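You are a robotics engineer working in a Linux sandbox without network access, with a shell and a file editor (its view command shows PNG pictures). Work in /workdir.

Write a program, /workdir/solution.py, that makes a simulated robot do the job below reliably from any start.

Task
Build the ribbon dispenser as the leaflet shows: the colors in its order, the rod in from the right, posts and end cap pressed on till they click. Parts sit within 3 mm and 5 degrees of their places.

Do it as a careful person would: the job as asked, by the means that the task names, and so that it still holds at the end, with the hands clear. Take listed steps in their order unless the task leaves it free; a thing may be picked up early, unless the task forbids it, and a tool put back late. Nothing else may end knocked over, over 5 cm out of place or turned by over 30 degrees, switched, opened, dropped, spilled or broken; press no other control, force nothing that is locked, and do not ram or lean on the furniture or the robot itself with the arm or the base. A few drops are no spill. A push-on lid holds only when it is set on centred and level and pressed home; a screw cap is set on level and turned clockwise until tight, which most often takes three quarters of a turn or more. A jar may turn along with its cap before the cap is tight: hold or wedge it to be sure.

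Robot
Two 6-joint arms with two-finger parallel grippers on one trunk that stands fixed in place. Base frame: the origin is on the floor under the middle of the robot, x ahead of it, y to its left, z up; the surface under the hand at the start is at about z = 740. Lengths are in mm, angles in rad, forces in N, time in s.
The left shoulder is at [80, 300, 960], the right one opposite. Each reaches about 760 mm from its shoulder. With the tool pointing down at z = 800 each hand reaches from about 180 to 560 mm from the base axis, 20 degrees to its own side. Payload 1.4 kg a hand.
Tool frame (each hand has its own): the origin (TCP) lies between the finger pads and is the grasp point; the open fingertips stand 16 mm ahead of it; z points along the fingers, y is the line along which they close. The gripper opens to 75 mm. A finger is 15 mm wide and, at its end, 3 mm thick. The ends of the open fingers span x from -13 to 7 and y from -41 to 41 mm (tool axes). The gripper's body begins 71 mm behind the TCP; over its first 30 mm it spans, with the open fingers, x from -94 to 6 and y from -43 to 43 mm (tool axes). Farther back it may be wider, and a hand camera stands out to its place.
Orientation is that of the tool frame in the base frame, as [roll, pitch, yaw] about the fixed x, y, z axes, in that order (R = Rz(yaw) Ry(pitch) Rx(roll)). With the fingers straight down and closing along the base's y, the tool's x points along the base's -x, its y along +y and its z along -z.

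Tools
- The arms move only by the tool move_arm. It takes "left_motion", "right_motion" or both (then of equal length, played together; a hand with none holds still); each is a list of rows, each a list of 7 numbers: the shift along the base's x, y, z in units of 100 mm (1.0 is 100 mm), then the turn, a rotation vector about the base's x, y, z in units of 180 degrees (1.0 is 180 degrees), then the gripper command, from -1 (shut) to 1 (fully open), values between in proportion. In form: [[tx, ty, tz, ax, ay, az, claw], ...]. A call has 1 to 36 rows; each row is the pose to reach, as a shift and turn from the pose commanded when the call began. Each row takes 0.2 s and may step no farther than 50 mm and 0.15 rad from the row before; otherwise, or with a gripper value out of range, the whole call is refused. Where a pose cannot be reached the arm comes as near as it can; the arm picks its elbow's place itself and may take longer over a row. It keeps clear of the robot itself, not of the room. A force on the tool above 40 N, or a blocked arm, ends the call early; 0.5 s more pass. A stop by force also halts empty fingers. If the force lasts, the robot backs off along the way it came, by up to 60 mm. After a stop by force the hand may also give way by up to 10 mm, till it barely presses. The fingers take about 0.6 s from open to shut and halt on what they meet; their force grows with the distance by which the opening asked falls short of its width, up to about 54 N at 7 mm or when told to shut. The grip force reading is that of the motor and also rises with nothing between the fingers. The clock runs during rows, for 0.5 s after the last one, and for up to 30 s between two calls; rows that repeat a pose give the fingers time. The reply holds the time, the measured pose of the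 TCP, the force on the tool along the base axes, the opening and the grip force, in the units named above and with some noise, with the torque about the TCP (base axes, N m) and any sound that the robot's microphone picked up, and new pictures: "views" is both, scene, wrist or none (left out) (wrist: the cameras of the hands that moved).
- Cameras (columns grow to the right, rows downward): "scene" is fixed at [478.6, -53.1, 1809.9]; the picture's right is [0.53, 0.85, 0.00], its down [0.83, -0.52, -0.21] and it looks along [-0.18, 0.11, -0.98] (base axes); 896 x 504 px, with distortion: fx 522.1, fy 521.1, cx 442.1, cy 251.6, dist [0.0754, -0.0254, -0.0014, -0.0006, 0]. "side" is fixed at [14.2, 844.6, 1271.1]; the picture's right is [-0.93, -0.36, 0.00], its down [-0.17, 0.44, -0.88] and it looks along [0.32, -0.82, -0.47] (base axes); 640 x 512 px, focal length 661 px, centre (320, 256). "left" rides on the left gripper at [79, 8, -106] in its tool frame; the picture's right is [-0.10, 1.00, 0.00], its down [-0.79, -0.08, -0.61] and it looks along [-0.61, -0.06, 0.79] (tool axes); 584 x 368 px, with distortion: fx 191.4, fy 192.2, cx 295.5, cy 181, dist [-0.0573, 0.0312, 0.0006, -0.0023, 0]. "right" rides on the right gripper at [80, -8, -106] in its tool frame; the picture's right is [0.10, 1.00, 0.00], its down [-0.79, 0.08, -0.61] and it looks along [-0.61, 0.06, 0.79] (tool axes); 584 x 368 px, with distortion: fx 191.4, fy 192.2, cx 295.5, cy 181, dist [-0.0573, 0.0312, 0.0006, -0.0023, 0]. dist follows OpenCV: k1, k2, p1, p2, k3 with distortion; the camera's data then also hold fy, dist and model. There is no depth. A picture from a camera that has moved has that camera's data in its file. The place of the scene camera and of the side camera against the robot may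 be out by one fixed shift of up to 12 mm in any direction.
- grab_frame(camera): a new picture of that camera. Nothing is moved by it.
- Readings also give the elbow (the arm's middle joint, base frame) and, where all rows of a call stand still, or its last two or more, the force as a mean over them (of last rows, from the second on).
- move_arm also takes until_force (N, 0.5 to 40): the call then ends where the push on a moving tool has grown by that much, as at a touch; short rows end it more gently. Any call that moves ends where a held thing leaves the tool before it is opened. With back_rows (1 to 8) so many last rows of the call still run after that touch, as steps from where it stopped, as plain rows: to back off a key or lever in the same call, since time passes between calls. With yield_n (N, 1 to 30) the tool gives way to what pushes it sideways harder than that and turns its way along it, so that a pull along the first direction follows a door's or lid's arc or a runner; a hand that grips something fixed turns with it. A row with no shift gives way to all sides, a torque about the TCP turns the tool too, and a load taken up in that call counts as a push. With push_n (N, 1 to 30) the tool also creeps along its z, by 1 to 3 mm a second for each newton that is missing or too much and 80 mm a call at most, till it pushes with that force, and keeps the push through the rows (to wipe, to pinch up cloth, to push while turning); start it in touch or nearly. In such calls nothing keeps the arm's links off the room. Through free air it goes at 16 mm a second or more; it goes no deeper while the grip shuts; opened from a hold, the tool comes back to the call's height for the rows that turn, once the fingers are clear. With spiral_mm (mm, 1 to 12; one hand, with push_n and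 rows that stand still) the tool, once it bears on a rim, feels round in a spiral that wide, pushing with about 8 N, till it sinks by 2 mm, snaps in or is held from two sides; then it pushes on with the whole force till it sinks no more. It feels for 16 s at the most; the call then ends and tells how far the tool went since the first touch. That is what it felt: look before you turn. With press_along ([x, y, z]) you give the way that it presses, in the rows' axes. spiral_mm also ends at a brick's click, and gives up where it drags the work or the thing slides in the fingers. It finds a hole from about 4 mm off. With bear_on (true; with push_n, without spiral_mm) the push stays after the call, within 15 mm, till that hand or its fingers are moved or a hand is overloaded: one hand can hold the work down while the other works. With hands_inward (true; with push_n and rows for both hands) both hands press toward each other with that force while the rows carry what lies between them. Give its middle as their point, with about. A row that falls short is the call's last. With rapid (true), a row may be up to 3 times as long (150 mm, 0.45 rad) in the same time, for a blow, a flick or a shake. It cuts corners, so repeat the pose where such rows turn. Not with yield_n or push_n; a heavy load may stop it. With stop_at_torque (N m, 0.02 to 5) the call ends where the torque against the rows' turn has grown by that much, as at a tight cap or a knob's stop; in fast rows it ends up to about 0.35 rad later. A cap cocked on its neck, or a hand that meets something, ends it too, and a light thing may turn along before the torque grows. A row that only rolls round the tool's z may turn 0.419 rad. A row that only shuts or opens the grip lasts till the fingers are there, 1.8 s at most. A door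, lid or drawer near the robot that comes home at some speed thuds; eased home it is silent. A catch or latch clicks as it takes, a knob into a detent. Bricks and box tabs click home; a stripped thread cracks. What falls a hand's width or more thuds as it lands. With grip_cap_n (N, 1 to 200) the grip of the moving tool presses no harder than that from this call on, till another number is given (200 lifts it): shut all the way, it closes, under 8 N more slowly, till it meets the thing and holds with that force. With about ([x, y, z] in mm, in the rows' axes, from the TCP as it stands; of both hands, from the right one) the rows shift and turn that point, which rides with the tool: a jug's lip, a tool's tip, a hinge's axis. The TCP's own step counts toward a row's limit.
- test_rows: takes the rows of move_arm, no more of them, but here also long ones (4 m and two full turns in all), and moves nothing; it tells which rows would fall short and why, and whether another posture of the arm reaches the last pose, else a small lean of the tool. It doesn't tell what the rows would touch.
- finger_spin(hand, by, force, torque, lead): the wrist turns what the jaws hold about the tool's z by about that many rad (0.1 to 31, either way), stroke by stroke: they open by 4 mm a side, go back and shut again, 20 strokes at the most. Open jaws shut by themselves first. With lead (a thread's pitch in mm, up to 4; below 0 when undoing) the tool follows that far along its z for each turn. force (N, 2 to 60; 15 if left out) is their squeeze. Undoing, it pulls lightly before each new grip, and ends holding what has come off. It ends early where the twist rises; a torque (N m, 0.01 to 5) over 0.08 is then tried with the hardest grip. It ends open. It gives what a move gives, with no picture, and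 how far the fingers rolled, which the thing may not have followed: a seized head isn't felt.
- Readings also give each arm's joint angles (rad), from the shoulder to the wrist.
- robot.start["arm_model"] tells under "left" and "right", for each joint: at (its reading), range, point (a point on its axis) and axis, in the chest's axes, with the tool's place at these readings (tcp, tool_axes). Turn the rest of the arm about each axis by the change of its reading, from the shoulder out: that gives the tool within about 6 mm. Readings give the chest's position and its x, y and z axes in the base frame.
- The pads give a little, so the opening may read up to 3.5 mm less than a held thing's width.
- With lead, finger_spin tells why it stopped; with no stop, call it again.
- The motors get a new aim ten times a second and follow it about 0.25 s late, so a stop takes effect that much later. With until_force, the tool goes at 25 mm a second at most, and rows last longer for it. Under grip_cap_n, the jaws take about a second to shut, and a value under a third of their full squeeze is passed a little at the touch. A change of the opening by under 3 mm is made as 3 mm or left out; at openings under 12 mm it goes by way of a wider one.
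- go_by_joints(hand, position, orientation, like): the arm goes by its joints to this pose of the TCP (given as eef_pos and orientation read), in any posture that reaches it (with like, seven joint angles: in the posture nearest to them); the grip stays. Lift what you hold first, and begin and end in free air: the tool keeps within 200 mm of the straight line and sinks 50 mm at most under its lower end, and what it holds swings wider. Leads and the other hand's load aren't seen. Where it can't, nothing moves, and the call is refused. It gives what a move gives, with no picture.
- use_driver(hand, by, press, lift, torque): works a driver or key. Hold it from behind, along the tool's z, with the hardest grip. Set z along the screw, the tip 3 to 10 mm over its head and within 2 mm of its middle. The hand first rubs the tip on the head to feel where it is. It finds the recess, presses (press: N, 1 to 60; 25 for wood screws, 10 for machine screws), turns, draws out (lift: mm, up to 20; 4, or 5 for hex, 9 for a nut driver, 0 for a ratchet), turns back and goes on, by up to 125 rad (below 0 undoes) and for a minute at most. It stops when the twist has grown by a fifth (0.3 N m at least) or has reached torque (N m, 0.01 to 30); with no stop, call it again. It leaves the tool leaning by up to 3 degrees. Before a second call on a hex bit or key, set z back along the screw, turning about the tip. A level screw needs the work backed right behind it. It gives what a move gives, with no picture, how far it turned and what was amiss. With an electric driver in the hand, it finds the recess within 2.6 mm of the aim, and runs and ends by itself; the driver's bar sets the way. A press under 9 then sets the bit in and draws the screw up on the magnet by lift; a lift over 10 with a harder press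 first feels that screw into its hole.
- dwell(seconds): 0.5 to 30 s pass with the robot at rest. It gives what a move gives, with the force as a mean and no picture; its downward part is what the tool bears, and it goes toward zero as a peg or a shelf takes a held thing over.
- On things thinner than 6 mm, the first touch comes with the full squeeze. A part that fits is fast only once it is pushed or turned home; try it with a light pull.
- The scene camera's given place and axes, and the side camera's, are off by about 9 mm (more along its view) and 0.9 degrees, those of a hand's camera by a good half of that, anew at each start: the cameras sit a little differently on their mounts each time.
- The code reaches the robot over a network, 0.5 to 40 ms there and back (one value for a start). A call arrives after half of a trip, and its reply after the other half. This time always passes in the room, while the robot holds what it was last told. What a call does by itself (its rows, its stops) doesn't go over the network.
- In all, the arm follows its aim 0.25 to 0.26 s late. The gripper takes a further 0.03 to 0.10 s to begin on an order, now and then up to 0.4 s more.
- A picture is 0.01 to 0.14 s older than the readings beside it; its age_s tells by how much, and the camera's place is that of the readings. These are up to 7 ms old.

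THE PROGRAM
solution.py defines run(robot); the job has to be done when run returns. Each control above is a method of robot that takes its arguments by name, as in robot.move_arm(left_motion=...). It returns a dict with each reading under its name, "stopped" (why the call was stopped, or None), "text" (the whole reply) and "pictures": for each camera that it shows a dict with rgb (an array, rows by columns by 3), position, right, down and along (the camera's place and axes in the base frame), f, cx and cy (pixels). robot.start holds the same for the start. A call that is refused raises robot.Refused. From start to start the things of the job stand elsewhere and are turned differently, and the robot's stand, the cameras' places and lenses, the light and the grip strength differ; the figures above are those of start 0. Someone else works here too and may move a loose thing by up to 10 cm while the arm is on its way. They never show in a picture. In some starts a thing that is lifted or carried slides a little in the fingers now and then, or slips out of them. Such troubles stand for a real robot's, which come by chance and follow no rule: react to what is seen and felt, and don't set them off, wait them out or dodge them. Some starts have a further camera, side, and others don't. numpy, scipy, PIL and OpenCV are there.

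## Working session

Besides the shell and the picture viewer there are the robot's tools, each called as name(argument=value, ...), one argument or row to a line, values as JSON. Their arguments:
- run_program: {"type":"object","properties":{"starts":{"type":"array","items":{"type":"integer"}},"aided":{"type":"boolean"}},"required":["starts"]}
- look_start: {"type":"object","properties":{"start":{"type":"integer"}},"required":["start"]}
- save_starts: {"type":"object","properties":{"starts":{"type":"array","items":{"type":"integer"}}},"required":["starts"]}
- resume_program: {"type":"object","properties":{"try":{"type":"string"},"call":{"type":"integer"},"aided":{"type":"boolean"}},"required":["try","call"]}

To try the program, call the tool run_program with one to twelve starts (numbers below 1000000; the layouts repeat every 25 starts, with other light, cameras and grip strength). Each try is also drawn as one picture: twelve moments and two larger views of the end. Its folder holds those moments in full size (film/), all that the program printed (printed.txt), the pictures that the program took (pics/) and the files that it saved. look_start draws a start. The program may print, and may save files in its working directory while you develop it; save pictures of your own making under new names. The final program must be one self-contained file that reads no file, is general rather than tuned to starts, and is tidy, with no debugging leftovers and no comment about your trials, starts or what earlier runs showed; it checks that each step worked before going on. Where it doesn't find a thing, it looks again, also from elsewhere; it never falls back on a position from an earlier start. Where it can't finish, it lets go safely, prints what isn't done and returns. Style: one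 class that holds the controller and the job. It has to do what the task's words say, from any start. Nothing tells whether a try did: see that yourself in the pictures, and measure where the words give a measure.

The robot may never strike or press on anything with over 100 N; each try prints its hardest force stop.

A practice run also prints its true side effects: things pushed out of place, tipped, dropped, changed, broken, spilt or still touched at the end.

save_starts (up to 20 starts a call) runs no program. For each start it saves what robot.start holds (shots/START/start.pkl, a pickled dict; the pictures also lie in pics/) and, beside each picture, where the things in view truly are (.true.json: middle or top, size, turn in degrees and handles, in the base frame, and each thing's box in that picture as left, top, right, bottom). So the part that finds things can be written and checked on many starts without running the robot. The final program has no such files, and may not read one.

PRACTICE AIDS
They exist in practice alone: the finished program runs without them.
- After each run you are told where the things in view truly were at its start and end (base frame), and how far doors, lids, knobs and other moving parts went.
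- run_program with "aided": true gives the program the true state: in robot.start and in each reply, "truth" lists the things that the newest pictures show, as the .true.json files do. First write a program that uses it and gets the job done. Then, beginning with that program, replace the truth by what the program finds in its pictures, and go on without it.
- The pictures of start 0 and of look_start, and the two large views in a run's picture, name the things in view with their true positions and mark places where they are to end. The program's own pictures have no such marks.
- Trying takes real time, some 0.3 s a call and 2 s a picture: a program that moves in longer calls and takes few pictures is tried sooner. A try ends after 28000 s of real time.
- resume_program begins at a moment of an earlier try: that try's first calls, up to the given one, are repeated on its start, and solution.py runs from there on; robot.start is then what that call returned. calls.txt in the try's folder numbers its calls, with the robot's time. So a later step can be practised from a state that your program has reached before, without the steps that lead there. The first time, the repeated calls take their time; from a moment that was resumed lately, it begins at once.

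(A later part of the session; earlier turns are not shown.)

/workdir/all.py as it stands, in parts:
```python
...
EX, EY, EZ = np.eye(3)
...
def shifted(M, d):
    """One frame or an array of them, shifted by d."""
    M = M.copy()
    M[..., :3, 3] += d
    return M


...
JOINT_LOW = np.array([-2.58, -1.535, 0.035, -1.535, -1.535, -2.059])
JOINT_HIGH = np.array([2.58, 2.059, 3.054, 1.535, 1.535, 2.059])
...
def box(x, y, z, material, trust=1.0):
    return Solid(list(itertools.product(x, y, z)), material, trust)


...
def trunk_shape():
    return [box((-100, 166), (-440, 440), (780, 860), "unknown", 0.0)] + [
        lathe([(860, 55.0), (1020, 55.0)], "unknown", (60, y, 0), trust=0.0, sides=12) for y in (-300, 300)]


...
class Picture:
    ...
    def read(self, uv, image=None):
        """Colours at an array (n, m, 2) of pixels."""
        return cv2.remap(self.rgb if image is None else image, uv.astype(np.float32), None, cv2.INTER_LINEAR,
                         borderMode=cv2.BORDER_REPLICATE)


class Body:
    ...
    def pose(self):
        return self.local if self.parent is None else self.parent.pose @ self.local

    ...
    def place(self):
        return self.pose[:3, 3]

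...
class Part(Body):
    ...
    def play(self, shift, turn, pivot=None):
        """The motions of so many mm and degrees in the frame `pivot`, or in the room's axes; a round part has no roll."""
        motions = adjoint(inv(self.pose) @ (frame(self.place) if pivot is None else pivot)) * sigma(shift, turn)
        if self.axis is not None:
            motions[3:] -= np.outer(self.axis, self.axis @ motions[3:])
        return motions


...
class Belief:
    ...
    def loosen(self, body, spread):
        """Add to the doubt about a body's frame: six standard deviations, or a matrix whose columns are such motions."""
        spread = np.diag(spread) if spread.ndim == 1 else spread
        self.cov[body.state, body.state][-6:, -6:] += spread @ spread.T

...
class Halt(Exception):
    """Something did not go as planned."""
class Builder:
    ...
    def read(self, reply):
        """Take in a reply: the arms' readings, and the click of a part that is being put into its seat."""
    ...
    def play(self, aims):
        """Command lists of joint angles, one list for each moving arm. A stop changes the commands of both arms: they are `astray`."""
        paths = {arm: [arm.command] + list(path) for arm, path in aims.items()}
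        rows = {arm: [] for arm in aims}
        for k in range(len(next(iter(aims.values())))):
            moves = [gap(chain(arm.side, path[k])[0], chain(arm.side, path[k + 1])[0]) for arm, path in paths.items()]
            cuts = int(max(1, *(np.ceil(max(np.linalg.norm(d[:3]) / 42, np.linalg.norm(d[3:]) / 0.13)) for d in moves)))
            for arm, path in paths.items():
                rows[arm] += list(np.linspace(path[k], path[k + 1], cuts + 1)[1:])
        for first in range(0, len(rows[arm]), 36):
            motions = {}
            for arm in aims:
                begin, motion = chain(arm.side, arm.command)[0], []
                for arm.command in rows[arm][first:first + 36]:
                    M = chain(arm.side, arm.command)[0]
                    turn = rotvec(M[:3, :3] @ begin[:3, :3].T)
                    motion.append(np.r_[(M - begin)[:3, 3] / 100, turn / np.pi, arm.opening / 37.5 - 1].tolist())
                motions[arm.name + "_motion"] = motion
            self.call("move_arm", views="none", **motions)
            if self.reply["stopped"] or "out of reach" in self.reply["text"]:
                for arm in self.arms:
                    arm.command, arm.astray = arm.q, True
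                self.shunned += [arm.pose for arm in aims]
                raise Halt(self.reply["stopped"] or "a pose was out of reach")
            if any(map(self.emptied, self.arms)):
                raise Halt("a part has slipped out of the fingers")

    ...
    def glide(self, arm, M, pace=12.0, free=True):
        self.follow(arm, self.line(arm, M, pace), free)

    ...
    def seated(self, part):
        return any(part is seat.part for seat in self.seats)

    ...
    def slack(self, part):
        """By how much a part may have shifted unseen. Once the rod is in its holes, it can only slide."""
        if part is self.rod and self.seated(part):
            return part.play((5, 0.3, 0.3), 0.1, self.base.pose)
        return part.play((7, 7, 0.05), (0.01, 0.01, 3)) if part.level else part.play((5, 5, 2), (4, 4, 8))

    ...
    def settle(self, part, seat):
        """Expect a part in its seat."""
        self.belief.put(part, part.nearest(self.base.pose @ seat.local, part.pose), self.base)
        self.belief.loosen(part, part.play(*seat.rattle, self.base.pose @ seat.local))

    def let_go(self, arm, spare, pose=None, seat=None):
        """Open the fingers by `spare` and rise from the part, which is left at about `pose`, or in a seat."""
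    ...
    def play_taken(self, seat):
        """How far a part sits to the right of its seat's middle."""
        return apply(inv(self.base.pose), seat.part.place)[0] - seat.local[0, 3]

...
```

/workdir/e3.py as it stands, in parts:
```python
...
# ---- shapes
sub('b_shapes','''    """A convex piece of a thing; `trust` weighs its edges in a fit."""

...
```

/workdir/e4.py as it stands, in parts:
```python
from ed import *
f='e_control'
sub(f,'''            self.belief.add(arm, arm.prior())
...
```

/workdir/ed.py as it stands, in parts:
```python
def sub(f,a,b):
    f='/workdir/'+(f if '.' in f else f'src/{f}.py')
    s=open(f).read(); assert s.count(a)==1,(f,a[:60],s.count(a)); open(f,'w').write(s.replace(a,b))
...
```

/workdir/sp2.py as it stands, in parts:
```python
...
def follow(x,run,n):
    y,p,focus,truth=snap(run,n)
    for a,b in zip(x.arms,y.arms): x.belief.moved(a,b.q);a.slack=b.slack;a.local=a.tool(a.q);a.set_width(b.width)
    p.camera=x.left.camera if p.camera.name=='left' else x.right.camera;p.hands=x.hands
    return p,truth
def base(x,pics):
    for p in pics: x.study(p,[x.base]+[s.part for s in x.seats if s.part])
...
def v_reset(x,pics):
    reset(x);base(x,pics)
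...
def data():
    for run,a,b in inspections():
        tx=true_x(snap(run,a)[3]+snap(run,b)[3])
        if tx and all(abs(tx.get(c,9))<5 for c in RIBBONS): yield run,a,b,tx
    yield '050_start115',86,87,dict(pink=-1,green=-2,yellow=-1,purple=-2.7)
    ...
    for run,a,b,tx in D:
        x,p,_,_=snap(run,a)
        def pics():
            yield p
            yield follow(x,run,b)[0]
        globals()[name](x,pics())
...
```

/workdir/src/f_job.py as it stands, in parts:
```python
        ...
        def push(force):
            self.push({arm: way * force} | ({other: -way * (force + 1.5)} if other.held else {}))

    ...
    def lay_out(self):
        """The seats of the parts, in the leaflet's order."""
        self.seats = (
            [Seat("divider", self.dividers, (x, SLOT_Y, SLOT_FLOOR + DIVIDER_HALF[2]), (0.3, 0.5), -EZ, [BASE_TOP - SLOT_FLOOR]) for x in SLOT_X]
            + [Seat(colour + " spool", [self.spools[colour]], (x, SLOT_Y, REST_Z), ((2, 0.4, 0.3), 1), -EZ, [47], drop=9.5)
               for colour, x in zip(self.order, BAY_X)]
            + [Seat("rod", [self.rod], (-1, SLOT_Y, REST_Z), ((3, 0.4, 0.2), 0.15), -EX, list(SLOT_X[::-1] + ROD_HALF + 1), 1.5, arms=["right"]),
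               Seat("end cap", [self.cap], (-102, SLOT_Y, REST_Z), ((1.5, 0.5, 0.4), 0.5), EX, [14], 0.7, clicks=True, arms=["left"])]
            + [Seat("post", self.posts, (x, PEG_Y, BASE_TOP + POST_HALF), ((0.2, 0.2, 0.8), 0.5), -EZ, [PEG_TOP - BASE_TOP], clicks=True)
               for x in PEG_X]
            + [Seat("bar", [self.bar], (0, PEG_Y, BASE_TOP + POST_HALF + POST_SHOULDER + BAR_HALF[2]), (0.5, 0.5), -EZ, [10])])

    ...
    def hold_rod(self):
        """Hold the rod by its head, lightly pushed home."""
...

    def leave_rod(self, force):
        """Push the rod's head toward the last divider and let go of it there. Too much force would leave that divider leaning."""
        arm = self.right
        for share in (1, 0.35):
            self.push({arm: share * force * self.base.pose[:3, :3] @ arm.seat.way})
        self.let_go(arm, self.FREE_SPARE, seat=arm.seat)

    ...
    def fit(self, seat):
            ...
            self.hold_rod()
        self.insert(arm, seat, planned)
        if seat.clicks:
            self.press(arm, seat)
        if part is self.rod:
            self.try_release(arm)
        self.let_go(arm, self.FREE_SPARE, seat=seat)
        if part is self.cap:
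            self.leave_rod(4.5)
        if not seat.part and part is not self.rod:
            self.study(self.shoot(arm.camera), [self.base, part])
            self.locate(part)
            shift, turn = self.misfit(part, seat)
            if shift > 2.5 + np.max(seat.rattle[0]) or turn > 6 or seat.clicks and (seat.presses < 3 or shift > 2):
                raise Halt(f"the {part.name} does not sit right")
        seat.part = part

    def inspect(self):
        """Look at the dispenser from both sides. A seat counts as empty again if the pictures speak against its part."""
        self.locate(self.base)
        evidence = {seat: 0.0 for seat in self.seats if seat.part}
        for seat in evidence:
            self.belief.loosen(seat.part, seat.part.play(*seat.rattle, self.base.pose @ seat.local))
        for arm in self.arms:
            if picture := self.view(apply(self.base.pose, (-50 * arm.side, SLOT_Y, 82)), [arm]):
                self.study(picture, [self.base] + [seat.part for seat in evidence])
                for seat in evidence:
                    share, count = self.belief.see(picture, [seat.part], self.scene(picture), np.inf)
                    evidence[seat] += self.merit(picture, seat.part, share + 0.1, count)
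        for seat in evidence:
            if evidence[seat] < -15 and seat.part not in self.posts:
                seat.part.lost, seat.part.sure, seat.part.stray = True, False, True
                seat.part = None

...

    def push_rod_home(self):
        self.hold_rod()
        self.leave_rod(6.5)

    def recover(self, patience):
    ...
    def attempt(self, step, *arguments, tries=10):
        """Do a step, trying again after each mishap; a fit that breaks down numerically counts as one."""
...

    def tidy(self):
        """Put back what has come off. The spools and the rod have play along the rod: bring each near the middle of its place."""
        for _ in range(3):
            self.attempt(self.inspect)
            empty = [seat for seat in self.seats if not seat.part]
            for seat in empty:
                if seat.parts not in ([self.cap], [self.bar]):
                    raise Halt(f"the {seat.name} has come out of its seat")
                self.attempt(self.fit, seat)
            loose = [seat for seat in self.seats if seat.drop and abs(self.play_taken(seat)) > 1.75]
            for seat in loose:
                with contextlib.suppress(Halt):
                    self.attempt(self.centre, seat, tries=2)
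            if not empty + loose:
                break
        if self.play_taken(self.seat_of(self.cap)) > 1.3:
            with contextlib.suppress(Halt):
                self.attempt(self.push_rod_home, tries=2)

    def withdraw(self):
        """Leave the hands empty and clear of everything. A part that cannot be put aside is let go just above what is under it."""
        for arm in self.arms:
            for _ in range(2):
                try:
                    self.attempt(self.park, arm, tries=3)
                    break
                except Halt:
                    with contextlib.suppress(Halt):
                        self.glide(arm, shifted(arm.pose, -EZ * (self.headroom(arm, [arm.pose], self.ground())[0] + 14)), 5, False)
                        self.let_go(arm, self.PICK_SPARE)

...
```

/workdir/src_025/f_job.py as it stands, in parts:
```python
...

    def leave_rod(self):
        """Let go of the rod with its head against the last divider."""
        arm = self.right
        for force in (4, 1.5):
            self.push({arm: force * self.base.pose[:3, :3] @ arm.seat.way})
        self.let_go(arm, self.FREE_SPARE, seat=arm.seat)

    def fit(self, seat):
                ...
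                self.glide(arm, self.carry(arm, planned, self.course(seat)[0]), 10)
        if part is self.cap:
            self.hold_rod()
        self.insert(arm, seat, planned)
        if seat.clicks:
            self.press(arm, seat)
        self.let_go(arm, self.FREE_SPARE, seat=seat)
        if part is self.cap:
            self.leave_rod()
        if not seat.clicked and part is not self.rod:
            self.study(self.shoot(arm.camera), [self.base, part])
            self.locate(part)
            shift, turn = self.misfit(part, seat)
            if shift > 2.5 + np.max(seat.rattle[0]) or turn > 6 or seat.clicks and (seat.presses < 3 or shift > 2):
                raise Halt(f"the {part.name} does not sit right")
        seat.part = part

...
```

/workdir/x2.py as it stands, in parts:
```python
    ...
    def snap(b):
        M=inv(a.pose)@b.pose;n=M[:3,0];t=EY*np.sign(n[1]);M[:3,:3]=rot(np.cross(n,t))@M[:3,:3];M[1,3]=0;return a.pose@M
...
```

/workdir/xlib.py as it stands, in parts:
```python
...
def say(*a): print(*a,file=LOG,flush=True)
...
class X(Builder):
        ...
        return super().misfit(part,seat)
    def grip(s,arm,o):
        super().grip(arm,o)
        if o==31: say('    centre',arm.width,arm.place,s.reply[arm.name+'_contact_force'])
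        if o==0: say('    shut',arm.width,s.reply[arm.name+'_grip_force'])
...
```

View /tmp/v.png

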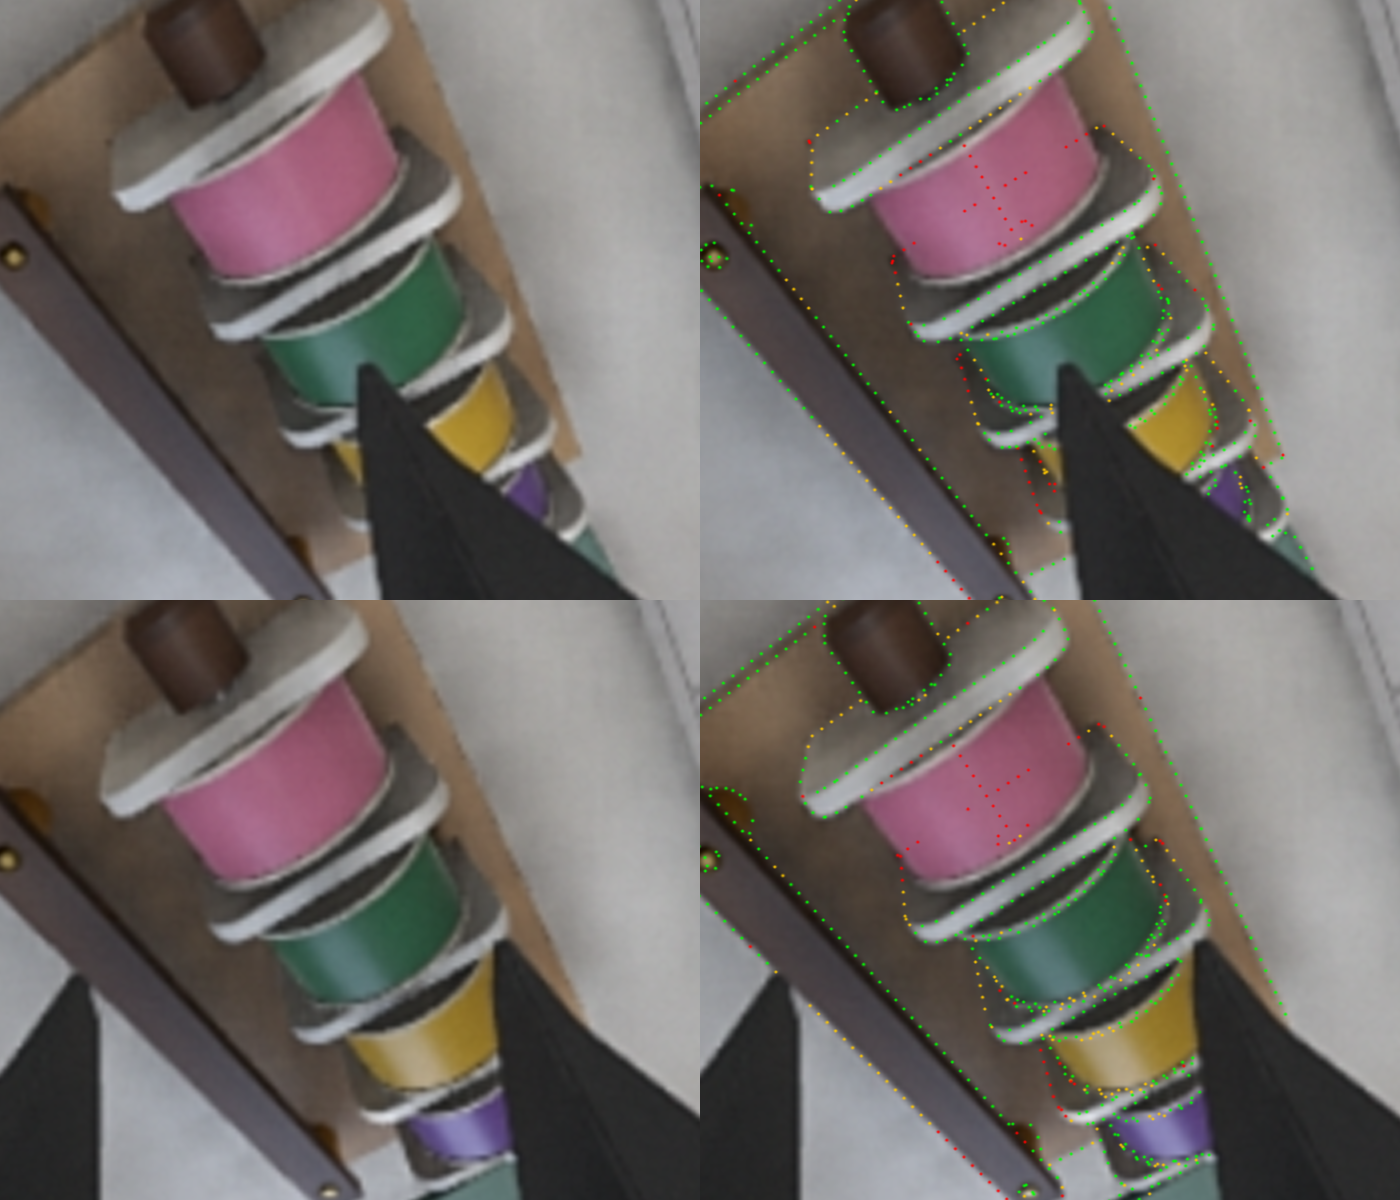

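```bash
cd /workdir && python3 - <<'E'
s=open('sp2.py').read()
s=s.replace("        x,p,_,_=snap(run,a)\n","        x,p,_,_=snap(run,a)\n        for q in x.parts: q.lost,q.sure,q.stray=False,True,False\n        for s,q in zip(x.seats,sorted(x.dividers,key=lambda q:q.local[0,3])): s.part=q\n")
open('sp2.py','w').write(s)
E
(python3 sp2.py base v_reset v_noconf v_div0 > /tmp/a.txt 2>&1 ) & python3 sp2.py v_joint v_joint0 v_loose v_div > /tmp/b.txt 2>&1; wait; cat /tmp/a.txt /tmp/b.txt
```

```text
base 26 mean [-0.28 -0.11  0.43  0.46] rms 0.65 worst [1.31 1.32 1.34 1.39 1.79] last [0.47 1.24 1.22 1.79]
v_reset 26 mean [-0.29 -0.17  0.37  0.42] rms 0.61 worst [1.16 1.16 1.3  1.43 1.61] last [0.5  1.04 1.16 1.61]
v_noconf 26 mean [-0.29 -0.19  0.36  0.44] rms 0.62 worst [1.15 1.22 1.3  1.32 1.62] last [0.48 1.03 1.15 1.62]
v_div0 26 mean [-0.75 -0.49  0.29  0.7 ] rms 0.76 worst [1.31 1.32 1.38 1.38 2.5 ] last [0.03 0.72 0.8  1.28]
v_joint 26 mean [-0.26 -0.13  0.42  0.53] rms 0.65 worst [1.29 1.4  1.42 1.48 1.69] last [0.53 1.17 1.27 1.69]
v_joint0 26 mean [-0.37 -0.25  0.35  0.55] rms 0.60 worst [1.21 1.23 1.24 1.25 1.53] last [0.31 0.83 0.82 1.24]
v_loose 26 mean [-0.47 -0.26  0.4   0.62] rms 0.72 worst [1.42 1.47 1.47 1.84 1.99] last [0.46 1.21 1.41 1.84]
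v_div 26 mean [-0.66 -0.39  0.35  0.67] rms 0.78 worst [1.5  1.51 1.54 1.65 2.34] last [0.24 1.03 1.19 1.65]
```

```bash
cd /workdir && for f in $(grep -l 's push_rod_home' runs/0{25,27,28,29,34,35,36,38,4?,50}_*/log.txt); do echo == $f; grep -A9 's push_rod_home' $f | grep -v -E "park|misfit|shut| v[0-9]+ " | cut -c1-140; tail -5 $f | grep "end cap" | cut -c1-50; done 2>/dev/null | head -150
```

```text
== runs/028_start21/log.txt
458 866s push_rod_home
458 866s take right rod <103 0 7|yaw 0 lean -29 side 0> 22.0 13
        truth spool rod [418, -10, 795] 175.0 89
        truth rod end cap [419, 91, 797] 4.0 89
       [('r', [416.9, -112.8, 801.3], [0.0, -0.1, 0.5], [-0.06, -0.03, 0.0])]
       [('r', [416.6, -112.2, 801.0], [-1.0, -1.1, 1.2], [-0.11, 0.01, 0.0])]
       [('r', [416.4, -112.6, 800.8], [-0.5, -1.4, 0.9], [-0.06, 0.0, -0.04])]
        truth rod end cap [418, 89, 794] 0.0 90
    misfit end cap [ 1.5 -0.3 -0.2] [ 0.  -0.8 -0.
== runs/034_start5/log.txt
420 774s push_rod_home
420 774s take right rod <105 -1 5|yaw 0 lean -49 side 10> 22.0 13
        truth spool rod [396, 22, 796] 175.0 90
       [('r', [389.4, -81.1, 800.5], [1.2, 0.1, -1.5], [-0.09, 0.05, -0.05])]
       [('r', [389.8, -80.5, 801.0], [-0.1, -1.3, -1.1], [-0.13, 0.02, -0.03])]
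       [('r', [389.9, -81.0, 800.5], [1.4, 0.6, -1.9], [-0.01, 0.02, 0.01])]
    misfit end cap [ 86.4  32.5 -13. ] [-0.  -1.3 
== runs/036_start48/log.txt
440 855s push_rod_home
440 855s take right rod <104 0 6|yaw 0 lean -40 side 0> 22.0 13
       [('r', [414.2, -67.0, 800.1], [-0.6, -2.1, -0.5], [-0.1, 0.05, 0.03])]
       [('r', [414.0, -66.1, 800.7], [-0.2, -0.9, -0.9], [-0.12, 0.0, 0.05])]
       [('r', [413.8, -66.9, 799.2], [-0.5, -0.4, 1.4], [-0.12, -0.03, 0.01])]
    misfit end cap [ 1.9  1.  -0.1] [ 0.  -0.3 -0.
== runs/038_start58/log.txt
458 818s push_rod_home
458 818s take right rod <108 -1 5|yaw -180 lean 59 side -20> 22.0 13
       [('r', [417.1, -52.9, 799.8], [0.6, -0.7, -0.8], [-0.06, -0.01, -0.08])]
       [('r', [415.9, -48.8, 801.9], [0.1, -3.0, -0.5], [-0.1, 0.0, -0.08])]
       [('r', [416.1, -50.1, 801.0], [0.5, -0.6, -0.2], [-0.05, 0.0, -0.06])]
    misfit end cap [ 2.3 -1.  -0.3] [ 0.  -0.5 -0.
== runs/038_start62/log.txt
390 713s push_rod_home
390 713s take right rod <104 0 6|yaw 0 lean -40 side 0> 22.0 13
       [('r', [406.8, -70.3, 799.4], [-1.1, 0.2, -0.2], [-0.02, -0.02, 0.03])]
       [('r', [406.9, -67.0, 800.7], [0.9, -2.7, -0.4], [-0.13, 0.03, -0.04])]
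       [('r', [407.2, -68.0, 800.0], [0.6, -1.0, -0.6], [-0.04, -0.05, 0.02])]
    misfit end cap [ 1.9 -0.4 -0.3] [ 0.  -0.1 -0.
== runs/038_start65/log.txt
686 1392s push_rod_home
686 1392s take right rod <106 -1 4|yaw -180 lean 59 side -20> 22.0 13
       [('r', [392.0, 40.2, 799.0], [0.8, -1.1, -0.3], [-0.16, 0.0, -0.03])]
       [('r', [390.7, 43.6, 800.7], [1.1, -1.6, -1.7], [-0.15, 0.01, -0.09])]
       [('r', [391.3, 42.7, 799.9], [1.0, 0.6, -0.7], [-0.06, 0.04, -0.04])]
    misfit end cap [ 3.4  0.2 -0.3] [-0.  -0.1 -0.
== runs/038_start66/log.txt
374 676s push_rod_home
374 676s take right rod <103 0 7|yaw 0 lean -29 side 0> 22.0 13
       [('r', [396.1, -104.4, 801.9], [0.0, 0.1, -0.8], [-0.09, -0.02, -0.03])]
       [('r', [396.0, -102.9, 802.3], [0.4, -2.9, -0.5], [-0.16, 0.01, -0.03])]
       [('r', [395.9, -104.0, 801.4], [-0.2, -0.6, -0.2], [-0.06, 0.0, -0.04])]
    misfit end cap [ 1.5 -0.1 -0.1] [ 0.  -0.3 -0.
== runs/038_start67/log.txt
466 837s push_rod_home
466 837s take right rod <103 -3 6|yaw 0 lean -29 side 29> 22.0 13
       [('r', [488.1, -93.9, 803.8], [0.2, -1.0, -0.4], [-0.13, 0.02, 0.01])]
       [('r', [488.2, -91.6, 804.8], [-0.3, -2.3, 0.1], [-0.15, 0.04, 0.0])]
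       [('r', [488.3, -92.5, 804.4], [0.3, -1.0, -0.7], [-0.06, 0.03, -0.01])]
    misfit end cap [ 1.9 -0.3 -0.1] [-0.  -0.4  0.
== runs/043_start64/log.txt
359 661s push_rod_home
359 661s take right rod <106 0 4|yaw -180 lean 59 side 0> 22.0 13
       [('r', [414.0, 52.2, 799.8], [0.2, 0.1, 0.0], [-0.01, -0.02, -0.08])]
       [('r', [414.0, 54.1, 800.6], [0.1, -2.8, 0.2], [-0.17, 0.0, -0.04])]
       [('r', [413.7, 53.2, 799.8], [-0.1, -0.8, 0.0], [-0.04, 0.02, -0.03])]
    misfit end cap [ 1.3 -0.5 -0.4] [-0.   0.1 -0.
== runs/043_start76/log.txt
463 823s push_rod_home
463 823s take right rod <105 -2 5|yaw 0 lean -49 side 29> 22.0 13
       [('r', [489.9, -92.3, 800.7], [0.0, -0.7, 1.0], [-0.05, -0.02, -0.02])]
       [('r', [488.8, -90.3, 801.2], [-1.1, -2.0, 0.5], [-0.04, 0.01, -0.11])]
       [('r', [488.5, -90.8, 800.3], [-0.2, -0.5, 0.2], [-0.02, 0.0, -0.08])]
    misfit end cap [ 1.6 -1.7 -0.1] [ 0.  -0.3 -0.
== runs/043_start77/log.txt
335 596s push_rod_home
335 596s take right rod <103 0 7|yaw 0 lean -29 side 0> 22.0 13
       [('r', [430.9, -103.9, 802.8], [-0.6, -1.1, 0.3], [-0.1, 0.01, -0.02])]
       [('r', [430.4, -102.1, 803.4], [0.7, -4.4, 0.2], [-0.18, -0.01, -0.03])]
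       [('r', [430.9, -102.8, 803.0], [-0.5, -2.3, -0.6], [-0.07, -0.01, -0.03])]
    misfit end cap [ 1.4 -0.1 -0.1] [-0.  -0.4 -0.
== runs/048_start101/log.txt
387 687s push_rod_home
387 687s take right rod <105 -2 5|yaw 0 lean -49 side 29> 22.0 13
       [('r', [491.3, -96.7, 799.2], [0.2, 0.4, -0.8], [-0.01, -0.02, -0.07])]
       [('r', [491.0, -92.9, 800.2], [1.3, -2.7, 0.8], [-0.11, -0.03, -0.09])]
       [('r', [490.9, -94.0, 800.6], [-0.2, -0.2, -0.4], [-0.02, -0.01, -0.06])]
    misfit end cap [ 2.1 -0.7 -0.2] [ 0.   0.  -0.
== runs/050_start110/log.txt
468 862s push_rod_home
468 862s take right rod <105 -2 5|yaw 0 lean -49 side 29> 22.0 13
       [('r', [389.1, -48.4, 800.5], [-1.0, 0.0, -0.6], [-0.04, 0.01, 0.01])]
       [('r', [389.0, -45.6, 801.1], [-1.0, -2.6, 0.2], [-0.07, -0.01, -0.02])]
       [('r', [389.0, -46.7, 799.9], [-0.1, -0.4, 0.4], [-0.06, 0.02, -0.03])]
    misfit end cap [ 1.3 -0.7 -0.1] [ 0.  -0.1 -0.
== runs/050_start115/log.txt
407 737s push_rod_home
407 737s take right rod <106 0 4|yaw -180 lean 59 side -10> 22.0 13
       [('r', [374.8, 30.4, 798.2], [-0.3, 0.2, -0.9], [-0.12, 0.01, 0.0])]
       [('r', [374.8, 33.0, 800.1], [0.3, -2.0, -1.0], [-0.11, -0.01, -0.05])]
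       [('r', [374.8, 32.3, 799.1], [0.2, 0.0, -0.5], [-0.05, 0.03, -0.07])]
    misfit end cap [ 2.1 -0.2 -0.5] [-0.  -1.3  0.
```

```bash
cd /workdir && grep -A32 's press left end cap' runs/050_start115/log.txt | cut -c1-200; cat start0/pics/000_scene.json | head -c 600; ls start0 start0/pics; ls *.md notes* 2>/dev/null
```

```text
287 517s press left end cap
       [('l', [369.5, 239.7, 806.8], [0.6, 3.5, -0.5], [0.08, 0.03, 0.0]), ('r', [376.9, 33.5, 799.4], [-0.8, -3.9, -0.2], [-0.05, -0.02, -0.07])]
       [('l', [368.7, 238.9, 807.1], [-0.2, 8.6, -1.0], [0.19, 0.0, 0.0]), ('r', [377.0, 34.0, 800.3], [0.4, -8.2, 0.0], [-0.06, 0.01, -0.05])]
       [('l', [368.4, 238.1, 807.5], [0.2, 10.2, -0.1], [0.2, 0.01, -0.01]), ('r', [376.8, 35.1, 800.6], [-0.1, -11.6, -0.5], [-0.15, -0.02, -0.03])]
       [('l', [368.0, 236.9, 807.5], [-0.1, 14.9, 0.8], [0.29, 0.04, 0.01]), ('r', [376.9, 35.9, 801.0], [0.7, -14.3, 0.6], [-0.11, -0.03, -0.07])]
   ! 292 heard: snap
       [('l', [367.3, 235.6, 808.1], [-0.5, 17.0, -1.0], [0.33, -0.01, 0.04]), ('r', [376.7, 36.6, 801.7], [1.1, -16.6, 0.6], [-0.16, 0.01, -0.11])]
       [('l', [369.0, 238.5, 807.0], [-0.6, -0.2, -1.2], [0.06, 0.01, 0.01]), ('r', [376.1, 33.6, 799.4], [-0.5, 0.3, 0.1], [0.01, 0.0, -0.03])]
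       [('r', [376.1, 35.2, 800.5], [0.5, -0.6, -2.1], [-0.07, 0.04, -0.14])]
       [('r', [376.4, 34.3, 799.8], [-0.3, 0.8, 0.0], [-0.06, 0.01, -0.09])]
300 537s fit post
300 537s prepare post post
  plan -> (left <-3 0 4|yaw 10 lean 19 side 0> 16 <300 217 785|yaw 21 lean 20 side 0> None) 0.2s
300 537s take left post <-3 0 4|yaw 10 lean 19 side 0> 16 16
300 537s park right
    v69 l [post] rod 9 base6 post9 bar9 post9 rod5 divi4 
    shut 14.9 49.4
    v70 l [base,post] base8 base8 spoo9 rod 9 pink7 gree7 yell7 purp6 post9 end 10 divi8 divi9 divi9 divi9 bar9 
309 560s insert left post <300 217 785|yaw 21 lean 20 side 0>
      off 24.7 [-1.7 -1.4  0. ] F [-0.1 -0.6  0. ]
    v71 l [base,post] base8 spoo9 rod 9 pink6 gree7 yell7 purp7 post8 end 9 divi8 divi9 divi9 divi9 
      off 12.4 [-1.7 -3.1  0. ] F [-0.1 -0.8  0.4]
      off 12.8 [-1.  -0.8  0. ] F [ 0.9 -0.7 -0.9]
      off 0.8 [-0.   0.5  0. ] F [-0.5  0.8  0.4]
315 567s press left post
       [('l', [300.9, 216.7, 785.7], [-0.7, -0.4, 8.8], [0.02, 0.0, -0.01])]
   ! 317 left hand out of reach, approached as far as the arm can: row 4 (row 4: the arm would meet the robot's body; short by 5.0 mm and 0.017 rad)
HALT a pose was out of reach
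324 577s fit post
    v72 l [base,post] base8 base8 rod 9 pink7 gree7 end 8 post9 divi8 divi7 divi8 divi6 
326 582s insert left post <302 222 785|yaw -78 lean 19 side 0>
      off 25.9 [1.1 0.9 0. ] F [ 0.4  0.5 -0.7]
    v73 l [base,post] base7 base8 rod 9 pink7 gree4 end 8 post9 divi8 divi6 divi8 divi7 
{"position": [478.6, -53.1, 1809.9], "right": [0.529, 0.8486, 0.0], "down": [0.8294, -0.5171, -0.2114], "along": [-0.1794, 0.1118, -0.9774], "f": 522.1, "cx": 442.1, "cy": 251.6, "fy": 521.1, "dist": [0.0754, -0.0254, -0.0014, -0.0006, 0], "model": "radial", "age_s": 0.039}start0:
pics

start0/pics:
000_left.json
000_left.png
000_right.json
000_right.png
000_scene.json
000_scene.png
000_side.json
000_side.png
```

```bash
cd /workdir; cat > sp3.py <<'E'
from sp2 import *
def v_zero(x,pics):
    for s in x.seats:
        if s.part: x.settle(s.part,s)
    base(x,pics)
def slide(x):
    old=x.slack
    x.slack=lambda part: part.play((4,.3,.3),.1,x.base.pose) if part in [x.rod,x.cap,*x.spools.values()] else old(part)
def v_slide(x,pics): slide(x);v_reset(x,pics)
def v_slide0(x,pics): slide(x);v_zero(x,pics)
def v_slide00(x,pics):
    for s in x.seats:
        if s.drop: s.rattle=(s.rattle[0],0.3)
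    v_slide0(x,pics)
if __name__=='__main__':
  D=list(data());D[-1][3].update({'spool rod':3.5,'cap':3.4,'pink':-.4,'green':-1.4,'yellow':-.4,'purple':-2.4})
  for name in sys.argv[1:]:
    E=[]
    for run,a,b,tx in D:
        x,p,_,_=snap(run,a)
        for q in x.parts: q.lost,q.sure,q.stray=False,True,False
        for s,q in zip(x.seats,sorted(x.dividers,key=lambda q:q.local[0,3])): s.part=q
        def pics():
            yield p
            yield follow(x,run,b)[0]
        globals()[name](x,pics())
        t=np.array([tx.get(c,np.nan) for c in x.order+['spool rod','cap']])
        E.append(np.array([x.play_taken(s) for s in x.seats[5:11]])-t)
        if os.environ.get('V'): print(run,a,t,E[-1])
    E=np.array(E);E[np.abs(E)>20]=np.nan;print(name,'mean',np.nanmean(E,0),'sd',np.nanstd(E,0),'worst',np.nanmax(np.abs(E),0),flush=True)
E
(V=1 python3 sp3.py v_slide0 > /tmp/a.txt 2>&1; python3 sp3.py v_slide00 v_slide >> /tmp/a.txt 2>&1 ) & python3 sp3.py base v_reset v_zero > /tmp/b.txt 2>&1; wait; cat /tmp/a.txt /tmp/b.txt
```

```text
025_start11 88 [-0.69 -1.69 -2.59 -2.54 -0.62 -0.74] [0.23 0.03 0.82 0.41 0.77 0.38]
025_start11 92 [-0.69 -1.69 -0.59 -0.55  0.38  0.26] [-0.35 -0.39  0.4  -0.32 -1.9  -0.22]
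025_start13 88 [-1.82  0.18 -1.82 -1.82  1.18  1.18] [-0.61 -0.4   0.66  0.33 -1.77 -0.47]
025_start13 91 [ 0.18  0.18 -1.82 -1.82  1.18  1.18] [-1.03 -0.1   1.22  0.99 -2.28 -0.87]
025_start13 94 [ 0.18  0.18 -1.82 -0.82  1.18  1.18] [-0.14 -0.31  1.08  1.17 -0.43 -0.81]
025_start15 78 [-0.52 -2.52 -0.32 -0.33  1.5   1.32] [ 0.03 -0.41  0.15  0.37 -1.5  -0.3 ]
025_start15 81 [-0.52 -0.47 -0.32 -0.33  1.5   1.32] [-0.22 -0.55 -0.32 -0.17 -1.5  -1.2 ]
025_start2 112 [ 0.9  -0.05 -0.04 -2.03  0.9   0.86] [-0.39  0.31  0.05  0.47 -0.67 -0.55]
025_start5 88 [ 0.53  0.54  0.55 -1.46  1.55  1.53] [-0.5  -0.24 -0.11 -0.03 -2.55 -1.15]
027_start16 82 [ 0.27 -3.71 -1.7  -1.68  1.26  1.24] [ 0.13  0.8   0.47  0.25 -2.82 -0.89]
027_start16 85 [ 0.34 -1.65 -1.64 -1.61  0.34  0.32] [ 0.22  0.4   1.43  1.17 -0.82 -0.52]
027_start18 88 [ 0.46 -2.51  0.46  1.47  1.47  1.45] [-0.89 -0.02 -0.38 -0.07 -2.27 -0.68]
027_start18 91 [0.46 1.49 0.46 1.47 1.47 1.45] [-0.79 -0.76 -0.18  0.16 -0.   -0.78]
027_start21 84 [ 3.43  1.42 -2.58 -1.57  1.42  1.42] [-0.95 -0.44 -0.03 -0.17 -1.42 -0.5 ]
027_start21 91 [-3.65  1.35  2.34 -0.63  1.34  1.34] [ 0.35  0.12  0.33  0.68 -1.34 -0.14]
027_start21 94 [-3.65  1.35  1.34 -0.63  1.34  1.34] [ 0.25 -0.05 -0.27  0.72  0.06 -0.03]
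027_start22 90 [-1. -1. -1. -2.  1.  1.] [ 0.31  0.45  0.88  1.29 -1.   -0.17]
027_start23 84 [ 1.45 -0.54 -1.53 -1.52  1.44  1.42] [-1.04 -0.06  0.4   0.14 -1.44 -0.64]
027_start24 81 [ 0.   -0.01 -1.99 -2.02  1.99  2.01] [ 0.14  0.7   0.86  0.39 -2.09 -0.72]
034_start14 106 [ 1.04  0.04 -0.81  0.29  2.22  2.04] [-0.85 -0.71  0.06  0.41 -2.22 -0.59]
034_start15 113 [ 2.28  1.27 -0.73 -2.7   0.27  0.23] [-0.77 -1.13  0.57  0.55 -0.82 -0.23]
034_start15 116 [ 2.28  1.28 -0.73 -0.7   0.27  0.24] [-0.33 -0.73  0.42  0.56 -1.54 -0.86]
034_start20 132 [-0.82  0.23  0.27 -1.72  2.28  2.2 ] [-0.39 -0.98  0.23  0.32 -2.28 -1.05]
034_start5 109 [ 0.03 -1.78  0.23 -1.49  3.3    nan] [ 0.2   0.83  0.5   1.07 -3.3    nan]
034_start9 99 [ 0.73  0.75 -0.28 -2.27 -0.27 -0.29] [-0.04 -0.71 -0.14  0.88  0.27 -0.07]
050_start115 86 [-0.4 -1.4 -0.4 -2.4  3.5  3.4] [-0.1   0.58  0.48  1.38 -2.83 -1.71]
v_slide0 mean [-0.29 -0.15  0.37  0.5  -1.45 -0.59] sd [0.45 0.54 0.48 0.47 1.01 0.44] worst [1.04 1.13 1.43 1.38 3.3  1.71]
v_slide00 mean [-0.38 -0.24  0.31  0.57 -1.44 -0.6 ] sd [0.4  0.43 0.44 0.37 1.02 0.44] worst [1.02 0.99 1.29 1.17 3.3  1.7 ]
v_slide mean [-0.31 -0.19  0.35  0.45 -1.54 -0.51] sd [0.45 0.53 0.47 0.49 0.98 0.38] worst [1.06 1.05 1.43 1.31 2.86 1.27]
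base mean [-0.31 -0.13  0.41  0.44 -1.52 -0.45] sd [0.47 0.55 0.5  0.56 1.04 0.39] worst [0.97 1.   1.32 1.49 3.04 1.23]
v_reset mean [-0.31 -0.19  0.34  0.41 -1.55 -0.5 ] sd [0.44 0.53 0.48 0.51 0.98 0.41] worst [1.06 1.05 1.43 1.31 2.86 1.27]
v_zero mean [-0.29 -0.14  0.33  0.45 -1.45 -0.58] sd [0.44 0.54 0.53 0.48 1.01 0.42] worst [1.04 1.13 1.43 1.4  3.3  1.46]
```

```bash
cd /workdir && for f in $(grep -l "meet the robot" runs/0{2,3,4,5}*/log.txt); do echo == $f; grep -B6 "meet the robot" $f | grep -E "meet the|plan ->|vantage ->|s (take|insert|press|set_down|park|sweep|hand_over)" | cut -c1-200 | sed 's/out of reach, approached as far as the arm can//' | tail -8; done | head -120
```

```text
== runs/026_start12/log.txt
325 568s press right post
   ! 331 right hand : row 1 (row 1: the arm would meet the robot's body; short by 4.0 mm and 0.017 rad)
== runs/032_start1/log.txt
   ! 98 left hand : row 12 (row 12: the arm would meet the robot's body; short by 8.0 mm and 0.0 rad)
== runs/042_start65/log.txt
425 778s press left post
   ! 429 left hand : row 4 (row 4: the arm would meet the robot's body; short by 6.0 mm and 0.017 rad) | heard: snap
== runs/043_start81/log.txt
  plan -> (left <-8 0 9|yaw -180 lean -40 side 0> 22 <409 186 804|yaw 89 lean -39 side 0> None) 3.7s
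326 528s take left end cap <-8 0 9|yaw -180 lean -40 side 0> 22 16
326 528s park right
   ! 331 left hand : row 6 (row 6: the arm would meet the robot's body; short by 5.0 mm and 0.0 rad)
== runs/047_start21/log.txt
  plan -> (left <0 -3 20|yaw 90 lean 20 side 0> 6 <416 -53 805|yaw -1 lean 20 side 0> None) 0.1s
107 207s take left divider <0 -3 20|yaw 90 lean 20 side 0> 6 16
   ! 111 left hand : row 8 (row 8: the arm would meet the robot's body; short by 12.0 mm and 0.0 rad)
== runs/048_start98/log.txt
305 557s press left post
   ! 308 left hand : row 3 (row 3: the arm would meet the robot's body; short by 5.0 mm and 0.017 rad)
== runs/050_start115/log.txt
315 567s press left post
   ! 317 left hand : row 4 (row 4: the arm would meet the robot's body; short by 5.0 mm and 0.017 rad)
== runs/050_start121/log.txt
  plan -> (left <0 -3 20|yaw 90 lean 20 side 0> 6 <415 -61 805|yaw 0 lean 20 side 0> None) 0.0s
86 151s take left divider <0 -3 20|yaw 90 lean 20 side 0> 6 16
   ! 89 left hand : row 8 (row 8: the arm would meet the robot's body; short by 9.0 mm and 0.0 rad)
```

```bash
cd /workdir && cat ed.py; python3 - <<'E'
from ed import *
sub('b_shapes','box((-100, 166), (-440, 440), (780, 860), "unknown", 0.0)','box((-100, 172), (-440, 440), (780, 872), "unknown", 0.0)')
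sub('e_control','paths = {arm: [arm.command] + list(path) for arm, path in aims.items()}','paths = {arm: [arm.command, *np.clip(path, JOINT_LOW, JOINT_HIGH)] for arm, path in aims.items()}')
sub('e_control','''Once the rod is in its holes, it can only slide."""
        if part is self.rod and self.seated(part):''','''In their seats, the rod and the spools can only slide."""
        if part in (self.rod, *self.spools.values()) and self.seated(part):''')
sub('f_job','((2, 0.4, 0.3), 1), -EZ, [47]','((2, 0.4, 0.3), 0.3), -EZ, [47]')
sub('f_job','((1.5, 0.5, 0.4), 0.5), EX','((2, 0.5, 0.4), 0.5), EX')
sub('f_job','''            self.belief.loosen(seat.part, seat.part.play(*seat.rattle, self.base.pose @ seat.local))
        for arm in self.arms:''','''            self.settle(seat.part, seat)
        for arm in self.arms:''')
sub('f_job','''    def leave_rod(self, force):
        """Push the rod's head toward the last divider and let go of it there. Too much force would leave that divider leaning."""
        arm = self.right
        for share in (1, 0.35):
            self.push({arm: share * force * self.base.pose[:3, :3] @ arm.seat.way})''','''    def leave_rod(self):
        """Push the rod's head toward the last divider and let go of it there. More force would leave that divider leaning."""
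        arm = self.right
        for force in (4.5, 1.6):
            self.push({arm: force * self.base.pose[:3, :3] @ arm.seat.way})''')
sub('f_job','self.leave_rod(4.5)','self.leave_rod()')
sub('f_job','''    def push_rod_home(self):
        self.hold_rod()
        self.leave_rod(6.5)
''','''    def ease_rod(self, seat):
        """Slide the rod to the left, until the end cap is in the middle of its seat."""
        arm, shift = self.right, (0.5 - self.play_taken(seat)) * self.base.pose[:3, 0]
        self.hold_rod()
        M = shifted(arm.pose, shift)
        self.glide(arm, M, 1, False)
        self.home_in(arm, M, (2.5, 0.6, 2.5))
        self.let_go(arm, self.FREE_SPARE, seat=arm.seat)
''')
s=open('src/f_job.py').read()
a=s.index('    def tidy(self):');b=s.index('    def withdraw')
s=s[:a]+'''    def tidy(self):
        """Put back what has come off. The rod and the spools have play along the rod: bring each near the middle of its place."""
        self.attempt(self.inspect)
        for limit in (1.5, 1.7, 2.0, 2.4):
            empty = [seat for seat in self.seats if not seat.part]
            for seat in empty:
                if seat.parts not in ([self.cap], [self.bar]):
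                    raise Halt(f"the {seat.name} has come out of its seat")
                self.attempt(self.fit, seat)
            loose = [seat for seat in self.seats if seat.part is self.cap and self.play_taken(seat) > limit]
            loose += [seat for seat in self.seats if seat.drop and abs(self.play_taken(seat)) > limit]
            if not empty + loose:
                return
            for seat in loose:
                with contextlib.suppress(Halt):
                    self.attempt(self.centre if seat.drop else self.ease_rod, seat, tries=2)
            self.attempt(self.inspect)

'''+s[b:]
open('src/f_job.py','w').write(s)
s=open('xlib.py').read().replace('push_rod_home','ease_rod')
s=s.replace("    def grip(s,arm,o):","""    def inspect(s):
        super().inspect();say('    PLAY',np.array([s.play_taken(t) for t in s.seats[4:11] if t.part]))
    def grip(s,arm,o):""",1)
open('xlib.py','w').write(s)
E
sed -i 's/push_rod_home/ease_rod/' ev.sh; cat ev.sh; diff -r src src_049 | grep -c '^<'
cat > x51.py <<'E'

# dev: leave the rod too far right after the cap press, to exercise ease_rod
def _leave(s):
    arm=s.right
    s.push({arm:-5*s.base.pose[:3,:3]@arm.seat.way})
    s.let_go(arm,s.FREE_SPARE,seat=arm.seat)
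X.leave_rod=_leave
_home=X.home_in
def home_in(s,arm,M,*a,**k):
    who=sys._getframe(1).f_code.co_name
    if who=='ease_rod': say('     ease before',arm.place-M[:3,3],s.reply['right_contact_force'])
    r=_home(s,arm,M,*a,**k)
    if who=='ease_rod': say('     ease after',r,arm.place-M[:3,3],s.reply['right_contact_force'])
    return r
X.home_in=home_in
E
./mk.sh x51.py
```

```text
def sub(f,a,b):
    f='/workdir/'+(f if '.' in f else f'src/{f}.py')
    s=open(f).read(); assert s.count(a)==1,(f,a[:60],s.count(a)); open(f,'w').write(s.replace(a,b))
def between(f,a,b,new):
    f='/workdir/'+(f if '.' in f else f'src/{f}.py')
    s=open(f).read(); assert s.count(a)==1,(f,a,s.count(a)); i=s.index(a); j=s.index(b,i+1) if b else len(s); open(f,'w').write(s[:i]+new+s[j:])
#!/bin/sh
# ev.sh NNN : troubles of each start of a run
for d in runs/$1_start*; do echo "== $d $(grep -h '^END' $d/log.txt) adj:$(grep -c ' centre ' $d/log.txt) pin:$(grep -c ' pinpoint ' $d/log.txt) cal:$(grep -c ' calibrate' $d/log.txt) sets:$(grep -c ' set_down ' $d/log.txt)"; grep -h "HALT\|FAILED\|CRASH\|INJECT\|GAVE\|   !" $d/log.txt | grep -v "heard: snap\|heard: click" | cut -c1-130 | awk '!s[$0]++' | head -${2:-8}; done
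28
```

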